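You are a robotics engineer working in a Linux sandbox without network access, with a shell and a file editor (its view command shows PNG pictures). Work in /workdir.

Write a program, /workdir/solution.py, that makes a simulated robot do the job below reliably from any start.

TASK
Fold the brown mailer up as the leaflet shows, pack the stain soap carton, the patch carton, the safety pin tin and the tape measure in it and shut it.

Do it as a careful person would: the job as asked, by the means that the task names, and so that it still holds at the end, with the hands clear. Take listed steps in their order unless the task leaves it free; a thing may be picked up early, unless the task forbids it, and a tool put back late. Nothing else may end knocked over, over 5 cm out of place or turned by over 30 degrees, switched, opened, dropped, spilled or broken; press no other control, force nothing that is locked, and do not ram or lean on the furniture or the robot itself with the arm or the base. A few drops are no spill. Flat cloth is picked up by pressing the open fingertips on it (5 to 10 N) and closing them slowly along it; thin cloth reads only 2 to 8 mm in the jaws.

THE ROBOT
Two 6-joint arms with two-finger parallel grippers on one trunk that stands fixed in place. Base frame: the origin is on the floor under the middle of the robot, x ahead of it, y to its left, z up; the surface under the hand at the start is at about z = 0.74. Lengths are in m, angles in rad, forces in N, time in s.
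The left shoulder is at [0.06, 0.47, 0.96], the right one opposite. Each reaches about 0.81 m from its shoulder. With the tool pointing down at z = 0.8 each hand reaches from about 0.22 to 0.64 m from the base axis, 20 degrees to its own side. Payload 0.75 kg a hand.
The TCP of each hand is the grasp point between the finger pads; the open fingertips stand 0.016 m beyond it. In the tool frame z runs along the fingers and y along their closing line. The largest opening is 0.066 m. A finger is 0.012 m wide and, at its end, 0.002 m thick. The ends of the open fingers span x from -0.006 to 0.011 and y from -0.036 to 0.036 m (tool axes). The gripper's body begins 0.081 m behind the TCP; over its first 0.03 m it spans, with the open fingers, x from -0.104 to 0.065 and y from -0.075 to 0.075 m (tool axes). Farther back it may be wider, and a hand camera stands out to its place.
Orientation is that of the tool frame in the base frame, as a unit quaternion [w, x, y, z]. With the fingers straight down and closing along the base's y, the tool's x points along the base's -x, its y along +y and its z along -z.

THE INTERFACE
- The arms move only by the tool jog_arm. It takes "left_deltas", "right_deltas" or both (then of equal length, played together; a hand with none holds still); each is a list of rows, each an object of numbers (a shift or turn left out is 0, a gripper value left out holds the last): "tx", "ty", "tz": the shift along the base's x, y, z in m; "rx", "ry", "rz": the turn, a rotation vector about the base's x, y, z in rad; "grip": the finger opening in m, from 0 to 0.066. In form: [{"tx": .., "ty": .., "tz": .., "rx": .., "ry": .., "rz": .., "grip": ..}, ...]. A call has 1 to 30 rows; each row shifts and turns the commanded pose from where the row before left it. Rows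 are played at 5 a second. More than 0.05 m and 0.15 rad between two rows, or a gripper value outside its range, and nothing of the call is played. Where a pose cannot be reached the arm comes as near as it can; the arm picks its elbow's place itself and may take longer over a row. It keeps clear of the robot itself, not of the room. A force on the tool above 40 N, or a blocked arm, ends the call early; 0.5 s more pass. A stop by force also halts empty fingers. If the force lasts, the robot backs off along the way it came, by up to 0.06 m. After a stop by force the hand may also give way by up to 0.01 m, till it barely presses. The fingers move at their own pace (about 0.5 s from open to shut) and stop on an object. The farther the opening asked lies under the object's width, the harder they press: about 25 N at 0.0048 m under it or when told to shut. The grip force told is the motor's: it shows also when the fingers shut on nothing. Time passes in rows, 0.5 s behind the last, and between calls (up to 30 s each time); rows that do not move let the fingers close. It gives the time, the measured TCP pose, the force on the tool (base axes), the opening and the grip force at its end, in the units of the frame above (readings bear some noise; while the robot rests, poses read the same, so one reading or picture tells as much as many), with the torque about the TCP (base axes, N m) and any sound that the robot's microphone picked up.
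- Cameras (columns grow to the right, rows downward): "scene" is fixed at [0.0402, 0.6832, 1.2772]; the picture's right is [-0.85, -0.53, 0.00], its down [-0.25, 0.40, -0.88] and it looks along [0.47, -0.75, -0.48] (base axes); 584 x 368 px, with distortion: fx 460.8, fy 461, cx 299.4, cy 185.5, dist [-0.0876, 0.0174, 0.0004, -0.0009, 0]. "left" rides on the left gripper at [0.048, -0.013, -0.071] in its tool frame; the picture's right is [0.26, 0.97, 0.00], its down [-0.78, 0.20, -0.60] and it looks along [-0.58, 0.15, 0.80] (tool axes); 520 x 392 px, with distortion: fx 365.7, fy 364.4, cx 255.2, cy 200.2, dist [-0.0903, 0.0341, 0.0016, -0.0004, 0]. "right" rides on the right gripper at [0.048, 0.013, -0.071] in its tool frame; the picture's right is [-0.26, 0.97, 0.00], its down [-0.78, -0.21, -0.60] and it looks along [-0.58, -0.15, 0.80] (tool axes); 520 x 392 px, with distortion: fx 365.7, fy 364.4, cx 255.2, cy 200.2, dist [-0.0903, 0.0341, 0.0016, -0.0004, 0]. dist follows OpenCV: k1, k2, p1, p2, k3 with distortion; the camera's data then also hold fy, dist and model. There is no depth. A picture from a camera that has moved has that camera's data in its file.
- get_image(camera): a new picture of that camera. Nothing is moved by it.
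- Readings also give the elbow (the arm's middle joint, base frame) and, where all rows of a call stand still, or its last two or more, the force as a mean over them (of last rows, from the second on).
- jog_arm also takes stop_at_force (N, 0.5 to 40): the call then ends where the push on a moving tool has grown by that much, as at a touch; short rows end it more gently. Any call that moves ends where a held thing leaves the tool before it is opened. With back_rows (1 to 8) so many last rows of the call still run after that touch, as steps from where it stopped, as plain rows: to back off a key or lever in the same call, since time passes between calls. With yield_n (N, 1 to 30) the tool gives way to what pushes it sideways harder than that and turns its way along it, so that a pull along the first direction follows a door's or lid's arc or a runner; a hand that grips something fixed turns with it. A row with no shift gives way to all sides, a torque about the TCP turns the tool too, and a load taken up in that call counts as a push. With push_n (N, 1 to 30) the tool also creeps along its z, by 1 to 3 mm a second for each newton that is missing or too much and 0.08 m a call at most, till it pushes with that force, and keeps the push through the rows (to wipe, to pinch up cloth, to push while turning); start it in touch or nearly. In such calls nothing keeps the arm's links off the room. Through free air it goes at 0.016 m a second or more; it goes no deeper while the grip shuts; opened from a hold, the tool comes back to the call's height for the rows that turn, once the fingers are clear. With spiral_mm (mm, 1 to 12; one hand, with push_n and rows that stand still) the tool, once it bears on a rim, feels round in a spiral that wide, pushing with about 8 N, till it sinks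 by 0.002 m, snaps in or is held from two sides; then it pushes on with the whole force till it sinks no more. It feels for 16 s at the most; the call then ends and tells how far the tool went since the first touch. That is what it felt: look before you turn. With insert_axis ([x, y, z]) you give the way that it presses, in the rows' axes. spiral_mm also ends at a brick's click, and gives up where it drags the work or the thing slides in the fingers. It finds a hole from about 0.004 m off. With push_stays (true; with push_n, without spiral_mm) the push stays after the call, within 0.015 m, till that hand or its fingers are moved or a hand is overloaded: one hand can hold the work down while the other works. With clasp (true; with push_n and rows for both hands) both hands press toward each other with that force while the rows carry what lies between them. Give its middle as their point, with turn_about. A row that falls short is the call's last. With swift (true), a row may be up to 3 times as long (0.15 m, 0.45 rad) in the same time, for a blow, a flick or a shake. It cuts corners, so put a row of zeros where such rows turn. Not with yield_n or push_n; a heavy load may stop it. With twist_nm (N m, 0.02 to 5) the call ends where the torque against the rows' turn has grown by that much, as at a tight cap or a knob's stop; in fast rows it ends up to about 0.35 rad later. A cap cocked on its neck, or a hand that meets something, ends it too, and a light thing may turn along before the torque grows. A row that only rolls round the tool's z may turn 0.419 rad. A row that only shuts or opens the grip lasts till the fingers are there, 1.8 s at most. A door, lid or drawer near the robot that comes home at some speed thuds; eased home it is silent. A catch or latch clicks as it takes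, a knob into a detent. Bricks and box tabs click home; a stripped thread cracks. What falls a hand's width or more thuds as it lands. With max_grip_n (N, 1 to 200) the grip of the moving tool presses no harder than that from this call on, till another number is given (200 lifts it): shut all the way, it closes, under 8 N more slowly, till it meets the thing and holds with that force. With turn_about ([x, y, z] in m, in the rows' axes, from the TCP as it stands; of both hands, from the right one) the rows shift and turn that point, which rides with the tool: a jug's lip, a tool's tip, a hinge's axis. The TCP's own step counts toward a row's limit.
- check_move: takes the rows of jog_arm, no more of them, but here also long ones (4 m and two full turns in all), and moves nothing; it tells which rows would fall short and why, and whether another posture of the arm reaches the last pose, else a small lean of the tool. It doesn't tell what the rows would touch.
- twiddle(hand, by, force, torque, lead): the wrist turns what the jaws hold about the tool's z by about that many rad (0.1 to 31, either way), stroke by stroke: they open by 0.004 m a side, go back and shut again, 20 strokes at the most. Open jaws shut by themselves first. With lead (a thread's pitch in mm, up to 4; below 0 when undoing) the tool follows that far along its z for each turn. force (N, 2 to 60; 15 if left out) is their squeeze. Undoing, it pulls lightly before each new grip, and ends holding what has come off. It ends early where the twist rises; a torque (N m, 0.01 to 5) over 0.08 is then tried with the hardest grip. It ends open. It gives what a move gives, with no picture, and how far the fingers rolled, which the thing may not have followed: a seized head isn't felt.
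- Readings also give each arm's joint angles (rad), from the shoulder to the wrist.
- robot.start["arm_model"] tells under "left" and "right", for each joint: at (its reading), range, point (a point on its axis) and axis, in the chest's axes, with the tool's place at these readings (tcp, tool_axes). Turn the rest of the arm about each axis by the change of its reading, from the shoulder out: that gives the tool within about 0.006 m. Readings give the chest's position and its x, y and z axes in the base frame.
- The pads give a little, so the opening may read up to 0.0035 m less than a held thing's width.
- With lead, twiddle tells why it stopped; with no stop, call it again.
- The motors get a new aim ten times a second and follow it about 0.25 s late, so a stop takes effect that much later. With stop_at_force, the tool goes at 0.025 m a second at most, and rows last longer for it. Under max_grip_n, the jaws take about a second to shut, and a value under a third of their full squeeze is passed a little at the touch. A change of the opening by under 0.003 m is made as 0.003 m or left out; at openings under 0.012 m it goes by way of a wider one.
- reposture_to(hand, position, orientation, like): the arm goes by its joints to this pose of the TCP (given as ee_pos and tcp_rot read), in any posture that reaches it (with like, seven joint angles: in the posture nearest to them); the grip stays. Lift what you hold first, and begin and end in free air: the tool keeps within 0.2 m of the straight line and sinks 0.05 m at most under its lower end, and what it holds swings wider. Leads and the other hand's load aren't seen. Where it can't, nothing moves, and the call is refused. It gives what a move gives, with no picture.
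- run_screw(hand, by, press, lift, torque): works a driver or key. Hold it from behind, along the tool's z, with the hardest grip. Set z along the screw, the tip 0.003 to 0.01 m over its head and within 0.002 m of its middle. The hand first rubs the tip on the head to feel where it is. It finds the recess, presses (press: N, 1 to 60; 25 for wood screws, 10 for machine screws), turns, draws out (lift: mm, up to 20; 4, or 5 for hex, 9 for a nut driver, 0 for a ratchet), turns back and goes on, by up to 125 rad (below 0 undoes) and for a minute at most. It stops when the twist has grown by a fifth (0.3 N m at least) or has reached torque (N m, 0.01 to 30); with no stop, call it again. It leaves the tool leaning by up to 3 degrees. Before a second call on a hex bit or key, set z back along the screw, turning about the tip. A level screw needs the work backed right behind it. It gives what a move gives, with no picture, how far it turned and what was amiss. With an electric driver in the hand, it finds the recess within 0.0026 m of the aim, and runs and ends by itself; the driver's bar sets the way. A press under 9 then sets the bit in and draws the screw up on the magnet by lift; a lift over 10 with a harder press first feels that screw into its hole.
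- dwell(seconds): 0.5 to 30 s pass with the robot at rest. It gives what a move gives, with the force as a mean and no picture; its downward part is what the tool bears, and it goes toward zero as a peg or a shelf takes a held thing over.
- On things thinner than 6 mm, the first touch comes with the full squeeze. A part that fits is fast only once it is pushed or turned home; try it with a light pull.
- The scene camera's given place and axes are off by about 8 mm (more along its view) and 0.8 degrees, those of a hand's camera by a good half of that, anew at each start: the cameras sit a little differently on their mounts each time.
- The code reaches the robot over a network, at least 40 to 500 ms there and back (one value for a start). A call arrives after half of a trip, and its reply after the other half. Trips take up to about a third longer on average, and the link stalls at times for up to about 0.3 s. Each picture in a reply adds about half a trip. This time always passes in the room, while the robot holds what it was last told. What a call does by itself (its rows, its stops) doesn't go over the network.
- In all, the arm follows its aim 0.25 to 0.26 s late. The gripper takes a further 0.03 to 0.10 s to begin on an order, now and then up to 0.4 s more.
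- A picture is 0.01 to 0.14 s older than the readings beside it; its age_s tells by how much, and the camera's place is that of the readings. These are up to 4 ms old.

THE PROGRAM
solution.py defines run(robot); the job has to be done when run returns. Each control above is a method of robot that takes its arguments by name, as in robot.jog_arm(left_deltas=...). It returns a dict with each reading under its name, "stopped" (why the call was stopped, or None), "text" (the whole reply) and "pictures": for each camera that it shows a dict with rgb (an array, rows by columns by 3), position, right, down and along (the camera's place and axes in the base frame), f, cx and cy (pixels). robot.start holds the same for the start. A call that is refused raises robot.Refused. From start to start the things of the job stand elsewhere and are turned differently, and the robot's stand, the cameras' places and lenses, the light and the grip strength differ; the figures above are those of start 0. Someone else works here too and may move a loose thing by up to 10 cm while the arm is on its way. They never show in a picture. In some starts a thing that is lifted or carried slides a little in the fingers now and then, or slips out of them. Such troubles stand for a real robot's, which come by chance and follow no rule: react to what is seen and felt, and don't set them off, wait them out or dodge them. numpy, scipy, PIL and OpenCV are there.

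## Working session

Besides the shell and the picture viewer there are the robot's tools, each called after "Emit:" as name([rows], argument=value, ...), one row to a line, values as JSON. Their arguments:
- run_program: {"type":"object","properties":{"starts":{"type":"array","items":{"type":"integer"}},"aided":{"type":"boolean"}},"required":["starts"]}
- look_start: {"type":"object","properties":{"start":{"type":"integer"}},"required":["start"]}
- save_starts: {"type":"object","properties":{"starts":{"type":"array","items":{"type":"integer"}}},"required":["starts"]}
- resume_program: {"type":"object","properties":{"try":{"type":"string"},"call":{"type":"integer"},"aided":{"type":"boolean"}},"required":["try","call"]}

Start 0 reads:
time: 0.0
left_ee_pos: [0.3077, 0.1755, 1.0974]
left_tcp_rot: [-0.006, 0.0, 1.0, 0.007]
left_wrist_force: [-0.1, 0.1, -0.3]
left_moment: [0.02, -0.01, -0.02]
left_opening: 0.0659
left_grasp_force: 0.0
left_joint angles: [0.871, 0.11, 0.0, 1.311, 0.0, 1.742, 0.869]
left_elbow: [0.1191, 0.4, 1.2519]
right_ee_pos: [0.3375, -0.1015, 0.9878]
right_tcp_rot: [-0.007, -0.004, 1.0, -0.009]
right_wrist_force: [0.4, 1.0, -0.1]
right_moment: [0.01, 0.02, 0.0]
right_opening: 0.0659
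right_grasp_force: 0.0
right_joint angles: [0.925, 0.382, 0.0, 1.283, 0.0, 1.499, 0.918]
right_elbow: [0.161, -0.3361, 1.216]
chest position: [0.0001, 0.0, 0.9599]
chest axes: [[1.0, 0.0, 0.0], [0.0, 1.0, 0.0], [0.0, 0.0, 1.0]]
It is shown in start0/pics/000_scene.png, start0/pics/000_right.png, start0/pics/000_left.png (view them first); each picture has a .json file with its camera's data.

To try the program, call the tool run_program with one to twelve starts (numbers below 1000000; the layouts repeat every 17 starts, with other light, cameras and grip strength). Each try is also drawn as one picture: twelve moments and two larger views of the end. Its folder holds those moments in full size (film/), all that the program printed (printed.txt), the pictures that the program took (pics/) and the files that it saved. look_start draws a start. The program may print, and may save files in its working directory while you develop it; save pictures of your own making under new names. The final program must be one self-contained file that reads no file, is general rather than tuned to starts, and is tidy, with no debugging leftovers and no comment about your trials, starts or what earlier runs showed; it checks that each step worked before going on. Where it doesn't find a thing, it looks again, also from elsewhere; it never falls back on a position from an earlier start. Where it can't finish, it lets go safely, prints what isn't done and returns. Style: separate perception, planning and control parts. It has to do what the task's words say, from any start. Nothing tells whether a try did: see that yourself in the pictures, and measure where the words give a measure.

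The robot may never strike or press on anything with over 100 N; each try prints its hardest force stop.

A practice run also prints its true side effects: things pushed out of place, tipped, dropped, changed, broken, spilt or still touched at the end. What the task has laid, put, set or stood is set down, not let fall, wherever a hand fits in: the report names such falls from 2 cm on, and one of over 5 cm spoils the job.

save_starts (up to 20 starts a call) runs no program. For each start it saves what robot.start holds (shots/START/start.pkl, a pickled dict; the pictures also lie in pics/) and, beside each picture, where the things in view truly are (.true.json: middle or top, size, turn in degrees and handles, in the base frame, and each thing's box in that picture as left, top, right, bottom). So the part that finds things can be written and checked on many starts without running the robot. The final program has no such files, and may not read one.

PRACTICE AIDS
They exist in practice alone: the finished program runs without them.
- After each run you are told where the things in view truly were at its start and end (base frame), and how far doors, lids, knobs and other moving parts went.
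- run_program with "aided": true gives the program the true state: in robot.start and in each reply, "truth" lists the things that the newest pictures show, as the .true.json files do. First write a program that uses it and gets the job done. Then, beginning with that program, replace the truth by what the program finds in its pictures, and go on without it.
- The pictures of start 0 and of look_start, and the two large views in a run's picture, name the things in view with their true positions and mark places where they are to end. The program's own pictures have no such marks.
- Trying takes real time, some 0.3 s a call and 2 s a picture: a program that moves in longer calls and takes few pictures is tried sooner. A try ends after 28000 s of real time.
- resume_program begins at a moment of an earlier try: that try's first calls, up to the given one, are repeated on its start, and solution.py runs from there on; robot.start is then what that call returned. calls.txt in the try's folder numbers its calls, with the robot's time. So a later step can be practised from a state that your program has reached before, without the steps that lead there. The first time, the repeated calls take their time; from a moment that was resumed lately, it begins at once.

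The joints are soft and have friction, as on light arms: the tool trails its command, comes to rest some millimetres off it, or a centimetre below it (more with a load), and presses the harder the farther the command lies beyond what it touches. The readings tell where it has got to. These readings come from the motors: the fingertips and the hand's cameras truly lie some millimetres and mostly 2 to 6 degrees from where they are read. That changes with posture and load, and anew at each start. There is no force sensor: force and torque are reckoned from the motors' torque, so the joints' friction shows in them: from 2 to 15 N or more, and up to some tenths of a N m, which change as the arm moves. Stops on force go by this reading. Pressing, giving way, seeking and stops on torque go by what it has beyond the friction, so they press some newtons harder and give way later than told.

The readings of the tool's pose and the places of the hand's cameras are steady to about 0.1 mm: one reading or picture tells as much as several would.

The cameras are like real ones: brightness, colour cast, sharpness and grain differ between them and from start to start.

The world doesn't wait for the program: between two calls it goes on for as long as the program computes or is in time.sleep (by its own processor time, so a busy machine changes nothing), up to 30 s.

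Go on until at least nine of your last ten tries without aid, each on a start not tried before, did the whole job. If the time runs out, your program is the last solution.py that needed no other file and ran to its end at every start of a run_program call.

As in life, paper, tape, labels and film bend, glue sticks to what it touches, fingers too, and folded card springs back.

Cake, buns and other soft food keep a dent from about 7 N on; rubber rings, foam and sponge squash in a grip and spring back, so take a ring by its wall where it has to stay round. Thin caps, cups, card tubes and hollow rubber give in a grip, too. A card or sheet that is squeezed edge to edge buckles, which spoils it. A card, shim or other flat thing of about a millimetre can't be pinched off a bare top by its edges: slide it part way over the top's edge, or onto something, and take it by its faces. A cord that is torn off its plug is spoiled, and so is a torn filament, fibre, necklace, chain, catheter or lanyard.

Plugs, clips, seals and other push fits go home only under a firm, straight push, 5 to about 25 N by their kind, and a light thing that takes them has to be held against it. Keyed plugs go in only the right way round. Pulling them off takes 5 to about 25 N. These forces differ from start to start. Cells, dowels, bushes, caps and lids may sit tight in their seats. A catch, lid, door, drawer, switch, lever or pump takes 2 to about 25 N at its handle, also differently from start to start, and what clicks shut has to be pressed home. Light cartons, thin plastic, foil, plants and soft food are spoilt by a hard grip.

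```bash
cd /workdir; ls -laR . | head -50; nproc; free -g; python3 -V; cat start0/pics/*.json
```

```text
.:
total 16
drwxr-xr-x  4 agent agent 4096 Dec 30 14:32 .
drwxr-xr-x 22 root  root  4096 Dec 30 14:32 ..
drwxr-xr-x  2 agent agent 4096 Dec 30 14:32 pics
drwxr-xr-x  3 agent agent 4096 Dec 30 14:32 start0

./pics:
total 8
drwxr-xr-x 2 agent agent 4096 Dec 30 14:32 .
drwxr-xr-x 4 agent agent 4096 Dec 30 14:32 ..

./start0:
total 12
drwxr-xr-x 3 agent agent 4096 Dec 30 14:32 .
drwxr-xr-x 4 agent agent 4096 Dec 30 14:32 ..
drwxr-xr-x 2 agent agent 4096 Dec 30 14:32 pics

./start0/pics:
total 880
drwxr-xr-x 2 agent agent   4096 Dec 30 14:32 .
drwxr-xr-x 3 agent agent   4096 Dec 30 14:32 ..
-rw-r--r-- 1 agent agent    276 Jan  1  1970 000_left.json
-rw-r--r-- 1 agent agent 282568 Jan  1  1970 000_left.png
-rw-r--r-- 1 agent agent    279 Jan  1  1970 000_right.json
-rw-r--r-- 1 agent agent 254204 Jan  1  1970 000_right.png
-rw-r--r-- 1 agent agent    277 Jan  1  1970 000_scene.json
-rw-r--r-- 1 agent agent 338096 Jan  1  1970 000_scene.png
2
               total        used        free      shared  buff/cache   available
Mem:               3           0           3           0           0           3
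Swap:              0           0           0
Python 3.13.15
{"position": [0.2602, 0.161, 1.1688], "right": [-0.2559, 0.9665, 0.0175], "down": [0.7835, 0.1968, 0.5894], "along": [0.5662, 0.1645, -0.8077], "f": 365.7, "cx": 255.2, "cy": 200.2, "fy": 364.4, "dist": [-0.0903, 0.0341, 0.0016, -0.0004, 0], "model": "radial", "age_s": 0.032}{"position": [0.2892, -0.0886, 1.0587], "right": [0.2488, 0.9683, -0.0212], "down": [0.786, -0.1891, 0.5885], "along": [0.5659, -0.1631, -0.8081], "f": 365.7, "cx": 255.2, "cy": 200.2, "fy": 364.4, "dist": [-0.0903, 0.0341, 0.0016, -0.0004, 0], "model": "radial", "age_s": 0.036}{"position": [0.0402, 0.6832, 1.2772], "right": [-0.8483, -0.5295, 0.0], "down": [-0.2516, 0.4031, -0.8799], "along": [0.4659, -0.7465, -0.4751], "f": 460.8, "cx": 299.4, "cy": 185.5, "fy": 461.0, "dist": [-0.0876, 0.0174, 0.0004, -0.0009, 0], "model": "radial", "age_s": 0.08}
```

View /workdir/start0/pics/000_scene.png

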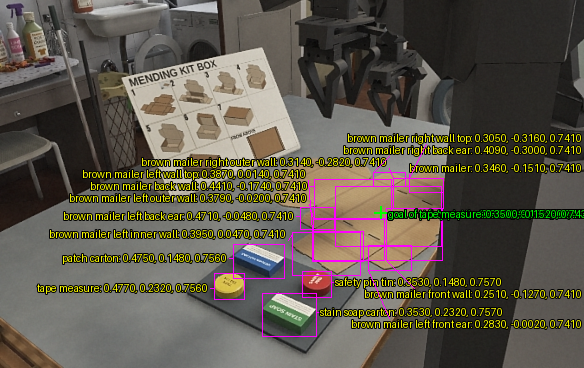

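View /workdir/start0/pics/000_right.png

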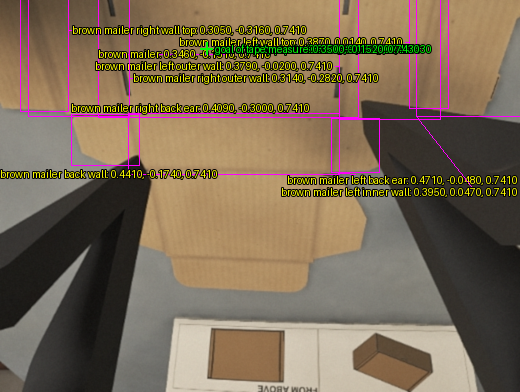

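View /workdir/start0/pics/000_left.png

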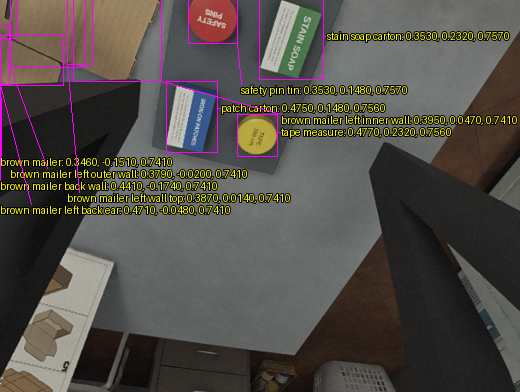

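Emit:
save_starts(starts=[0,1,2,3,4,5,6,7,8,9,10,11,12,13,14,15,16])

```text
shots/0: start.pkl, pics/000_scene.true.json, pics/000_right.true.json, pics/000_left.true.json
shots/1: start.pkl, pics/000_scene.true.json, pics/000_right.true.json, pics/000_left.true.json
shots/2: start.pkl, pics/000_scene.true.json, pics/000_right.true.json, pics/000_left.true.json
shots/3: start.pkl, pics/000_scene.true.json, pics/000_right.true.json, pics/000_left.true.json
shots/4: start.pkl, pics/000_scene.true.json, pics/000_right.true.json, pics/000_left.true.json
shots/5: start.pkl, pics/000_scene.true.json, pics/000_right.true.json, pics/000_left.true.json
shots/6: start.pkl, pics/000_scene.true.json, pics/000_right.true.json, pics/000_left.true.json
shots/7: start.pkl, pics/000_scene.true.json, pics/000_right.true.json, pics/000_left.true.json
shots/8: start.pkl, pics/000_scene.true.json, pics/000_right.true.json, pics/000_left.true.json
shots/9: start.pkl, pics/000_scene.true.json, pics/000_right.true.json, pics/000_left.true.json
shots/10: start.pkl, pics/000_scene.true.json, pics/000_right.true.json, pics/000_left.true.json
shots/11: start.pkl, pics/000_scene.true.json, pics/000_right.true.json, pics/000_left.true.json
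shots/12: start.pkl, pics/000_scene.true.json, pics/000_right.true.json, pics/000_left.true.json
shots/13: start.pkl, pics/000_scene.true.json, pics/000_right.true.json, pics/000_left.true.json
shots/14: start.pkl, pics/000_scene.true.json, pics/000_right.true.json, pics/000_left.true.json
shots/15: start.pkl, pics/000_scene.true.json, pics/000_right.true.json, pics/000_left.true.json
shots/16: start.pkl, pics/000_scene.true.json, pics/000_right.true.json, pics/000_left.true.json
```

```bash
cd /workdir; ls -R shots/0; cat shots/0/pics/000_scene.true.json; echo; python3 -c "
import pickle
d=pickle.load(open('shots/0/start.pkl','rb'))
for k,v in d.items():
    if k!='pictures': print(k,':',v)
for k,v in d['pictures'].items():
    print(k,{a:(b if a!='rgb' else b.shape) for a,b in v.items()})
"; pip list 2>/dev/null
```

```text
shots/0:
pics
start.pkl

shots/0/pics:
000_left.json
000_left.png
000_left.true.json
000_right.json
000_right.png
000_right.true.json
000_scene.json
000_scene.png
000_scene.true.json
{"time_s": 0.0, "things": [{"name": "brown mailer", "centre": [0.346, -0.151, 0.741], "size": [0.206, 0.133, 0.003], "yaw": -104.0, "tilt": 0, "foot_top_z": [0.74, 0.743], "box": [335, 186, 441, 246]}, {"name": "stain soap carton", "centre": [0.353, 0.232, 0.757], "size": [0.072, 0.044, 0.019], "yaw": 0.0, "tilt": 0, "foot_top_z": [0.748, 0.767], "box": [262, 293, 316, 336]}, {"name": "brown mailer inside", "top": [0.35, -0.152, 0.743], "size": [0.162, 0.106], "yaw": -104.0}, {"name": "patch carton", "centre": [0.475, 0.148, 0.756], "size": [0.08, 0.046, 0.017], "yaw": 0.0, "tilt": 0, "foot_top_z": [0.748, 0.765], "box": [233, 244, 284, 278]}, {"name": "safety pin tin", "centre": [0.353, 0.148, 0.757], "size": [0.05, 0.05, 0.018], "yaw": -90.0, "tilt": 0, "foot_top_z":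 [0.748, 0.766], "box": [302, 271, 331, 297]}, {"name": "tape measure", "centre": [0.477, 0.232, 0.756], "size": [0.054, 0.05, 0.017], "yaw": 0.0, "tilt": 0, "foot_top_z": [0.748, 0.765], "box": [214, 273, 244, 299]}, {"name": "brown mailer front wall", "centre": [0.251, -0.127, 0.741], "moves": "turns", "axis": [0.24, 0.97, 0.0], "pivot": [0.282, -0.135, 0.741], "now": 0.0, "shut_open": [90.0, 0.0], "box": [386, 208, 442, 260]}, {"name": "brown mailer left outer wall", "centre": [0.379, -0.02, 0.741], "moves": "turns", "axis": [0.97, -0.24, 0.0], "pivot": [0.371, -0.051, 0.741], "now": 0.0, "shut_open": [90.0, 0.0], "box": [313, 218, 384, 260]}, {"name": "brown mailer back wall", "centre": [0.441, -0.174, 0.741], "moves": "turns", "axis": [-0.24, -0.97, 0.0], "pivot": [0.411, -0.167, 0.741], "now": -0.0, "shut_open": [90.0, 0.0], "box": [314, 179, 391, 219]}, {"name": "brown mailer left front ear", "centre": [0.283, -0.002, 0.741], "handles": [[0.293, 0.021, 0.741]], "moves": "turns", "axis": [0.97, -0.24, 0.0], "pivot": [0.274, -0.03, 0.741], "now": -0.0, "shut_open": [90.0, 0.0], "box": [368, 245, 411, 270]}, {"name": "brown mailer left wall top", "centre": [0.387, 0.014, 0.741], "moves": "turns", "axis": [0.97, -0.24, 0.0], "pivot": [0.386, 0.011, 0.741], "now": 0.0, "shut_open": [90.0, 0.0], "box": [312, 231, 363, 261]}, {"name": "brown mailer left back ear", "centre": [0.471, -0.048, 0.741], "handles": [[0.473, -0.023, 0.741]], "moves": "turns", "axis": [0.97, -0.24, 0.0], "pivot": [0.466, -0.078, 0.741], "now": 0.0, "shut_open": [90.0, 0.0], "box": [300, 207, 334, 229]}, {"name": "brown mailer left inner wall", "centre": [0.395, 0.047, 0.741], "handles": [[0.401, 0.07, 0.741]], "moves": "turns", "axis": [0.97, -0.24, 0.0], "pivot": [0.388, 0.017, 0.741], "now": 0.0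, "shut_open": [90.0, 0.0], "box": [292, 232, 360, 275]}, {"name": "brown mailer right outer wall", "centre": [0.314, -0.282, 0.741], "moves": "turns", "axis": [-0.97, 0.24, 0.0], "pivot": [0.321, -0.251, 0.741], "now": 0.0, "shut_open": [90.0, 0.0], "box": [393, 178, 443, 208]}, {"name": "brown mailer right back ear", "centre": [0.409, -0.3, 0.741], "handles": [[0.399, -0.323, 0.741]], "moves": "turns", "axis": [-0.97, 0.24, 0.0], "pivot": [0.418, -0.271, 0.741], "now": 0.0, "shut_open": [90.0, 0.0], "box": [373, 172, 405, 186]}, {"name": "brown mailer right wall top", "centre": [0.305, -0.316, 0.741], "moves": "turns", "axis": [-0.97, 0.24, 0.0], "pivot": [0.306, -0.312, 0.741], "now": 0.0, "shut_open": [90.0, 0.0], "box": [409, 178, 443, 192]}]}
stopped : None
text : time: 0.0
left_ee_pos: [0.3077, 0.1755, 1.0974]
left_tcp_rot: [-0.006, 0.0, 1.0, 0.007]
left_wrist_force: [-0.1, 0.1, -0.3]
left_moment: [0.02, -0.01, -0.02]
left_opening: 0.0659
left_grasp_force: 0.0
left_joint angles: [0.871, 0.11, 0.0, 1.311, 0.0, 1.742, 0.869]
left_elbow: [0.1191, 0.4, 1.2519]
right_ee_pos: [0.3375, -0.1015, 0.9878]
right_tcp_rot: [-0.007, -0.004, 1.0, -0.009]
right_wrist_force: [0.4, 1.0, -0.1]
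right_moment: [0.01, 0.02, 0.0]
right_opening: 0.0659
right_grasp_force: 0.0
right_joint angles: [0.925, 0.382, 0.0, 1.283, 0.0, 1.499, 0.918]
right_elbow: [0.161, -0.3361, 1.216]
chest position: [0.0001, 0.0, 0.9599]
chest axes: [[1.0, 0.0, 0.0], [0.0, 1.0, 0.0], [0.0, 0.0, 1.0]]
time : 0.0
left_ee_pos : [0.3077, 0.1755, 1.0974]
left_tcp_rot : [-0.006, 0.0, 1.0, 0.007]
left_wrist_force : [-0.1, 0.1, -0.3]
left_moment : [0.02, -0.01, -0.02]
left_opening : 0.0659
left_grasp_force : 0.0
left_joint angles : [0.871, 0.11, 0.0, 1.311, 0.0, 1.742, 0.869]
left_elbow : [0.1191, 0.4, 1.2519]
right_ee_pos : [0.3375, -0.1015, 0.9878]
right_tcp_rot : [-0.007, -0.004, 1.0, -0.009]
right_wrist_force : [0.4, 1.0, -0.1]
right_moment : [0.01, 0.02, 0.0]
right_opening : 0.0659
right_grasp_force : 0.0
right_joint angles : [0.925, 0.382, 0.0, 1.283, 0.0, 1.499, 0.918]
right_elbow : [0.161, -0.3361, 1.216]
chest position : [0.0001, 0.0, 0.9599]
chest axes : [[1.0, 0.0, 0.0], [0.0, 1.0, 0.0], [0.0, 0.0, 1.0]]
arm_model : {'left': {'at': [0.87127, 0.10926, 0.00017, 1.31004, 0.0007, 1.74114, 0.86987], 'range': [[-3.05433, 3.05433], [-1.81514, 1.22173], [0.0, 0.0], [0.03491, 3.10669], [-3.05433, 3.05433], [-1.8326, 2.19911], [-3.05433, 3.05433]], 'point': [[0.06, 0.47, -0.0481], [0.06, 0.47, 0.0], [0.06, 0.47, 0.0], [0.1192, 0.3997, 0.2917], [0.2465, 0.2484, 0.3219], [0.3101, 0.1728, 0.337], [0.3088, 0.1742, 0.2323]], 'axis': [[0.0, 0.0, -1.0], [0.7652, 0.6438, 0.0], [0.0, 0.0, 0.0], [0.7652, 0.6438, 0.0], [-0.6365, 0.7564, -0.1509], [0.7652, 0.6438, -0.0007], [0.0127, -0.014, 0.9998]], 'slides': [False, False, False, False, False, False, False], 'tcp': [0.3077, 0.1755, 0.1373], 'tool_axes': [[-0.9999, 0.0006, 0.0119], [0.0008, 0.9999, 0.014], [-0.0119, 0.014, -0.9998]]}, 'right': {'at': [0.92537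, 0.38258, 0.0, 1.28317, 0.0007, 1.49924, 0.91769], 'range': [[-3.05433, 3.05433], [-1.81514, 1.22173], [0.0, 0.0], [0.03491, 3.10669], [-3.05433, 3.05433], [-1.8326, 2.19911], [-3.05433, 3.05433]], 'point': [[0.06, -0.47, -0.048], [0.06, -0.47, 0.0], [0.06, -0.47, 0.0], [0.1606, -0.3364, 0.2561], [0.2804, -0.1773, 0.2371], [0.3402, -0.0978, 0.2276], [0.3387, -0.0997, 0.1229]], 'axis': [[0.0, 0.0, 1.0], [-0.7989, 0.6015, 0.0], [0.0, 0.0, 0.0], [-0.7989, 0.6015, 0.0], [0.5988, 0.7953, -0.0948], [-0.7988, 0.6016, 0.0007], [-0.0146, -0.0182, -0.9997]], 'slides': [False, False, False, False, False, False, False], 'tcp': [0.3374, -0.1015, 0.0279], 'tool_axes': [[-0.9999, -0.0067, 0.014], [-0.0069, 0.9998, -0.0181], [-0.0138, -0.0182, -0.9997]]}}
scene {'position': array([0.0402, 0.6832, 1.2772]), 'right': array([-0.8483, -0.5295,  0.    ]), 'down': array([-0.2516,  0.4031, -0.8799]), 'along': array([ 0.4659, -0.7465, -0.4751]), 'f': 460.8, 'cx': 299.4, 'cy': 185.5, 'fy': 461.0, 'dist': array([-0.0876,  0.0174,  0.0004, -0.0009,  0.    ]), 'model': 'radial', 'age_s': 0.08, 'rgb': (368, 584, 3)}
right {'position': array([ 0.2892, -0.0886,  1.0587]), 'right': array([ 0.2488,  0.9683, -0.0212]), 'down': array([ 0.786 , -0.1891,  0.5885]), 'along': array([ 0.5659, -0.1631, -0.8081]), 'f': 365.7, 'cx': 255.2, 'cy': 200.2, 'fy': 364.4, 'dist': array([-0.0903,  0.0341,  0.0016, -0.0004,  0.    ]), 'model': 'radial', 'age_s': 0.036, 'rgb': (392, 520, 3)}
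left {'position': array([0.2602, 0.161 , 1.1688]), 'right': array([-0.2559,  0.9665,  0.0175]), 'down': array([0.7835, 0.1968, 0.5894]), 'along': array([ 0.5662,  0.1645, -0.8077]), 'f': 365.7, 'cx': 255.2, 'cy': 200.2, 'fy': 364.4, 'dist': array([-0.0903,  0.0341,  0.0016, -0.0004,  0.    ]), 'model': 'radial', 'age_s': 0.032, 'rgb': (392, 520, 3)}
```

```bash
cd /workdir; python3 -c "
import json,glob
for s in range(17):
    th={}
    for c in ['scene','left','right']:
        d=json.load(open(f'shots/{s}/pics/000_{c}.true.json'))
        for t in d['things']: th[t['name']]=t
    print('---',s)
    for n in ['brown mailer','brown mailer inside','stain soap carton','patch carton','safety pin tin','tape measure']:
        t=th.get(n)
        if t: print(' ',n,t.get('centre',t.get('top')),t['size'],t['yaw'],t.get('foot_top_z'))
    print('  others',[n for n in th if 'mailer' not in n and n not in ['stain soap carton','patch carton','safety pin tin','tape measure']])
"
python3 -c "
from PIL import Image
ims=[Image.open(f'shots/{s}/pics/000_scene.png') for s in range(17)]
print([i.size for i in ims])
W,H=ims[0].size
for k in range(2):
    o=Image.new('RGB',(W*3,H*3))
    for i,im in enumerate(ims[k*9:k*9+9]): o.paste(im,((i%3)*W,(i//3)*H))
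    o.save(f'/tmp/m{k}.png')
im=ims[0].crop((110,30,320,190)).resize((1260,960),Image.LANCZOS); im.save('/tmp/leaf.png')
"
```

```text
--- 0
  brown mailer [0.346, -0.151, 0.741] [0.206, 0.133, 0.003] -104.0 [0.74, 0.743]
  brown mailer inside [0.35, -0.152, 0.743] [0.162, 0.106] -104.0 None
  stain soap carton [0.353, 0.232, 0.757] [0.072, 0.044, 0.019] 0.0 [0.748, 0.767]
  patch carton [0.475, 0.148, 0.756] [0.08, 0.046, 0.017] 0.0 [0.748, 0.765]
  safety pin tin [0.353, 0.148, 0.757] [0.05, 0.05, 0.018] -90.0 [0.748, 0.766]
  tape measure [0.477, 0.232, 0.756] [0.054, 0.05, 0.017] 0.0 [0.748, 0.765]
  others []
--- 1
  brown mailer [0.269, -0.055, 0.741] [0.206, 0.133, 0.003] -84.0 [0.74, 0.743]
  brown mailer inside [0.273, -0.055, 0.743] [0.162, 0.106] -84.0 None
  stain soap carton [0.253, 0.332, 0.757] [0.072, 0.044, 0.019] 0.0 [0.748, 0.767]
  patch carton [0.375, 0.248, 0.756] [0.08, 0.046, 0.017] 0.0 [0.748, 0.765]
  safety pin tin [0.253, 0.248, 0.757] [0.05, 0.05, 0.018] -90.0 [0.748, 0.766]
  tape measure [0.377, 0.332, 0.756] [0.054, 0.05, 0.017] 0.0 [0.748, 0.765]
  others ['goods board']
--- 2
  brown mailer [0.296, -0.13, 0.741] [0.206, 0.133, 0.003] -85.0 [0.74, 0.743]
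  brown mailer inside [0.3, -0.13, 0.743] [0.162, 0.106] -85.0 None
  stain soap carton [0.303, 0.282, 0.757] [0.072, 0.044, 0.019] 0.0 [0.748, 0.767]
  patch carton [0.425, 0.198, 0.756] [0.08, 0.046, 0.017] 0.0 [0.748, 0.765]
  safety pin tin [0.303, 0.198, 0.757] [0.05, 0.05, 0.018] -90.0 [0.748, 0.766]
  tape measure [0.427, 0.282, 0.756] [0.054, 0.05, 0.017] 0.0 [0.748, 0.765]
  others ['goods board']
--- 3
  brown mailer [0.238, -0.177, 0.741] [0.206, 0.133, 0.003] -94.0 [0.74, 0.743]
  brown mailer inside [0.242, -0.178, 0.743] [0.162, 0.106] -94.0 None
  stain soap carton [0.253, 0.232, 0.757] [0.072, 0.044, 0.019] 0.0 [0.748, 0.767]
  patch carton [0.375, 0.148, 0.756] [0.08, 0.046, 0.017] 0.0 [0.748, 0.765]
  safety pin tin [0.253, 0.148, 0.757] [0.05, 0.05, 0.018] -90.0 [0.748, 0.766]
  tape measure [0.377, 0.232, 0.756] [0.054, 0.05, 0.017] 0.0 [0.748, 0.765]
  others ['goods board']
--- 4
  brown mailer [0.307, -0.238, 0.741] [0.206, 0.133, 0.003] -92.0 [0.74, 0.743]
  brown mailer inside [0.311, -0.238, 0.743] [0.162, 0.106] -92.0 None
  stain soap carton [0.303, 0.182, 0.757] [0.072, 0.044, 0.019] 0.0 [0.748, 0.767]
  patch carton [0.425, 0.098, 0.756] [0.08, 0.046, 0.017] 0.0 [0.748, 0.765]
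  safety pin tin [0.303, 0.098, 0.757] [0.05, 0.05, 0.018] -90.0 [0.748, 0.766]
  tape measure [0.427, 0.182, 0.756] [0.054, 0.05, 0.017] 0.0 [0.748, 0.765]
  others ['goods board']
--- 5
  brown mailer [0.31, -0.204, 0.741] [0.206, 0.133, 0.003] -84.0 [0.74, 0.743]
  brown mailer inside [0.314, -0.204, 0.743] [0.162, 0.106] -84.0 None
  stain soap carton [0.303, 0.182, 0.757] [0.072, 0.044, 0.019] 0.0 [0.748, 0.767]
  patch carton [0.425, 0.098, 0.756] [0.08, 0.046, 0.017] 0.0 [0.748, 0.765]
  safety pin tin [0.303, 0.098, 0.757] [0.05, 0.05, 0.018] -90.0 [0.748, 0.766]
  tape measure [0.427, 0.182, 0.756] [0.054, 0.05, 0.017] 0.0 [0.748, 0.765]
  others ['goods board']
--- 6
  brown mailer [0.299, -0.215, 0.741] [0.206, 0.133, 0.003] -98.0 [0.74, 0.743]
  brown mailer inside [0.303, -0.215, 0.743] [0.162, 0.106] -98.0 None
  stain soap carton [0.303, 0.182, 0.757] [0.072, 0.044, 0.019] 0.0 [0.748, 0.767]
  patch carton [0.425, 0.098, 0.756] [0.08, 0.046, 0.017] 0.0 [0.748, 0.765]
  safety pin tin [0.303, 0.098, 0.757] [0.05, 0.05, 0.018] -90.0 [0.748, 0.766]
  tape measure [0.427, 0.182, 0.756] [0.054, 0.05, 0.017] 0.0 [0.748, 0.765]
  others []
--- 7
  brown mailer [0.248, -0.262, 0.741] [0.206, 0.133, 0.003] -92.0 [0.74, 0.743]
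  brown mailer inside [0.252, -0.263, 0.743] [0.162, 0.106] -92.0 None
  stain soap carton [0.253, 0.182, 0.757] [0.072, 0.044, 0.019] 0.0 [0.748, 0.767]
  patch carton [0.375, 0.098, 0.756] [0.08, 0.046, 0.017] 0.0 [0.748, 0.765]
  safety pin tin [0.253, 0.098, 0.757] [0.05, 0.05, 0.018] -90.0 [0.748, 0.766]
  tape measure [0.377, 0.182, 0.756] [0.054, 0.05, 0.017] 0.0 [0.748, 0.765]
  others ['goods board']
--- 8
  brown mailer [0.344, -0.15, 0.741] [0.206, 0.133, 0.003] -108.0 [0.74, 0.743]
  brown mailer inside [0.348, -0.152, 0.743] [0.162, 0.106] -108.0 None
  stain soap carton [0.353, 0.232, 0.757] [0.072, 0.044, 0.019] 0.0 [0.748, 0.767]
  patch carton [0.475, 0.148, 0.756] [0.08, 0.046, 0.017] 0.0 [0.748, 0.765]
  safety pin tin [0.353, 0.148, 0.757] [0.05, 0.05, 0.018] -90.0 [0.748, 0.766]
  tape measure [0.477, 0.232, 0.756] [0.054, 0.05, 0.017] 0.0 [0.748, 0.765]
  others []
--- 9
  brown mailer [0.248, -0.172, 0.741] [0.206, 0.133, 0.003] -87.0 [0.74, 0.743]
  brown mailer inside [0.252, -0.172, 0.743] [0.162, 0.106] -87.0 None
  stain soap carton [0.253, 0.232, 0.757] [0.072, 0.044, 0.019] 0.0 [0.748, 0.767]
  patch carton [0.375, 0.148, 0.756] [0.08, 0.046, 0.017] 0.0 [0.748, 0.765]
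  safety pin tin [0.253, 0.148, 0.757] [0.05, 0.05, 0.018] -90.0 [0.748, 0.766]
  tape measure [0.377, 0.232, 0.756] [0.054, 0.05, 0.017] 0.0 [0.748, 0.765]
  others []
--- 10
  brown mailer [0.287, -0.244, 0.741] [0.206, 0.133, 0.003] -102.0 [0.74, 0.743]
  brown mailer inside [0.291, -0.245, 0.743] [0.162, 0.106] -102.0 None
  stain soap carton [0.303, 0.132, 0.757] [0.072, 0.044, 0.019] 0.0 [0.748, 0.767]
  patch carton [0.425, 0.048, 0.756] [0.08, 0.046, 0.017] 0.0 [0.748, 0.765]
  safety pin tin [0.303, 0.048, 0.757] [0.05, 0.05, 0.018] -90.0 [0.748, 0.766]
  tape measure [0.427, 0.132, 0.756] [0.054, 0.05, 0.017] 0.0 [0.748, 0.765]
  others ['goods board']
--- 11
  brown mailer [0.308, -0.191, 0.741] [0.206, 0.133, 0.003] -102.0 [0.74, 0.743]
  brown mailer inside [0.311, -0.192, 0.743] [0.162, 0.106] -102.0 None
  stain soap carton [0.303, 0.182, 0.757] [0.072, 0.044, 0.019] 0.0 [0.748, 0.767]
  patch carton [0.425, 0.098, 0.756] [0.08, 0.046, 0.017] 0.0 [0.748, 0.765]
  safety pin tin [0.303, 0.098, 0.757] [0.05, 0.05, 0.018] -90.0 [0.748, 0.766]
  tape measure [0.427, 0.182, 0.756] [0.054, 0.05, 0.017] 0.0 [0.748, 0.765]
  others ['goods board']
--- 12
  brown mailer [0.24, -0.155, 0.741] [0.206, 0.133, 0.003] -80.0 [0.74, 0.743]
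  brown mailer inside [0.243, -0.154, 0.743] [0.162, 0.106] -80.0 None
  stain soap carton [0.253, 0.232, 0.757] [0.072, 0.044, 0.019] 0.0 [0.748, 0.767]
  patch carton [0.375, 0.148, 0.756] [0.08, 0.046, 0.017] 0.0 [0.748, 0.765]
  safety pin tin [0.253, 0.148, 0.757] [0.05, 0.05, 0.018] -90.0 [0.748, 0.766]
  tape measure [0.377, 0.232, 0.756] [0.054, 0.05, 0.017] 0.0 [0.748, 0.765]
  others ['goods board']
--- 13
  brown mailer [0.285, -0.07, 0.741] [0.206, 0.133, 0.003] -90.0 [0.74, 0.743]
  brown mailer inside [0.289, -0.07, 0.743] [0.162, 0.106] -90.0 None
  stain soap carton [0.253, 0.332, 0.757] [0.072, 0.044, 0.019] 0.0 [0.748, 0.767]
  patch carton [0.375, 0.248, 0.756] [0.08, 0.046, 0.017] 0.0 [0.748, 0.765]
  safety pin tin [0.253, 0.248, 0.757] [0.05, 0.05, 0.018] -90.0 [0.748, 0.766]
  tape measure [0.377, 0.332, 0.756] [0.054, 0.05, 0.017] 0.0 [0.748, 0.765]
  others []
--- 14
  brown mailer [0.298, -0.194, 0.741] [0.206, 0.133, 0.003] -74.0 [0.74, 0.743]
  brown mailer inside [0.302, -0.193, 0.743] [0.162, 0.106] -74.0 None
  stain soap carton [0.303, 0.182, 0.757] [0.072, 0.044, 0.019] 0.0 [0.748, 0.767]
  patch carton [0.425, 0.098, 0.756] [0.08, 0.046, 0.017] 0.0 [0.748, 0.765]
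  safety pin tin [0.303, 0.098, 0.757] [0.05, 0.05, 0.018] -90.0 [0.748, 0.766]
  tape measure [0.427, 0.182, 0.756] [0.054, 0.05, 0.017] 0.0 [0.748, 0.765]
  others ['goods board']
--- 15
  brown mailer [0.272, -0.16, 0.741] [0.206, 0.133, 0.003] -92.0 [0.74, 0.743]
  brown mailer inside [0.276, -0.16, 0.743] [0.162, 0.106] -92.0 None
  stain soap carton [0.253, 0.232, 0.757] [0.072, 0.044, 0.019] 0.0 [0.748, 0.767]
  patch carton [0.375, 0.148, 0.756] [0.08, 0.046, 0.017] 0.0 [0.748, 0.765]
  safety pin tin [0.253, 0.148, 0.757] [0.05, 0.05, 0.018] -90.0 [0.748, 0.766]
  tape measure [0.377, 0.232, 0.756] [0.054, 0.05, 0.017] 0.0 [0.748, 0.765]
  others []
--- 16
  brown mailer [0.309, -0.248, 0.741] [0.206, 0.133, 0.003] -91.0 [0.74, 0.743]
  brown mailer inside [0.313, -0.248, 0.743] [0.162, 0.106] -91.0 None
  stain soap carton [0.303, 0.182, 0.757] [0.072, 0.044, 0.019] 0.0 [0.748, 0.767]
  patch carton [0.425, 0.098, 0.756] [0.08, 0.046, 0.017] 0.0 [0.748, 0.765]
  safety pin tin [0.303, 0.098, 0.757] [0.05, 0.05, 0.018] -90.0 [0.748, 0.766]
  tape measure [0.427, 0.182, 0.756] [0.054, 0.05, 0.017] 0.0 [0.748, 0.765]
  others ['goods board']
[(584, 368), (584, 368), (584, 368), (584, 368), (584, 368), (584, 368), (584, 368), (584, 368), (584, 368), (584, 368), (584, 368), (584, 368), (584, 368), (584, 368), (584, 368), (584, 368), (584, 368)]
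```

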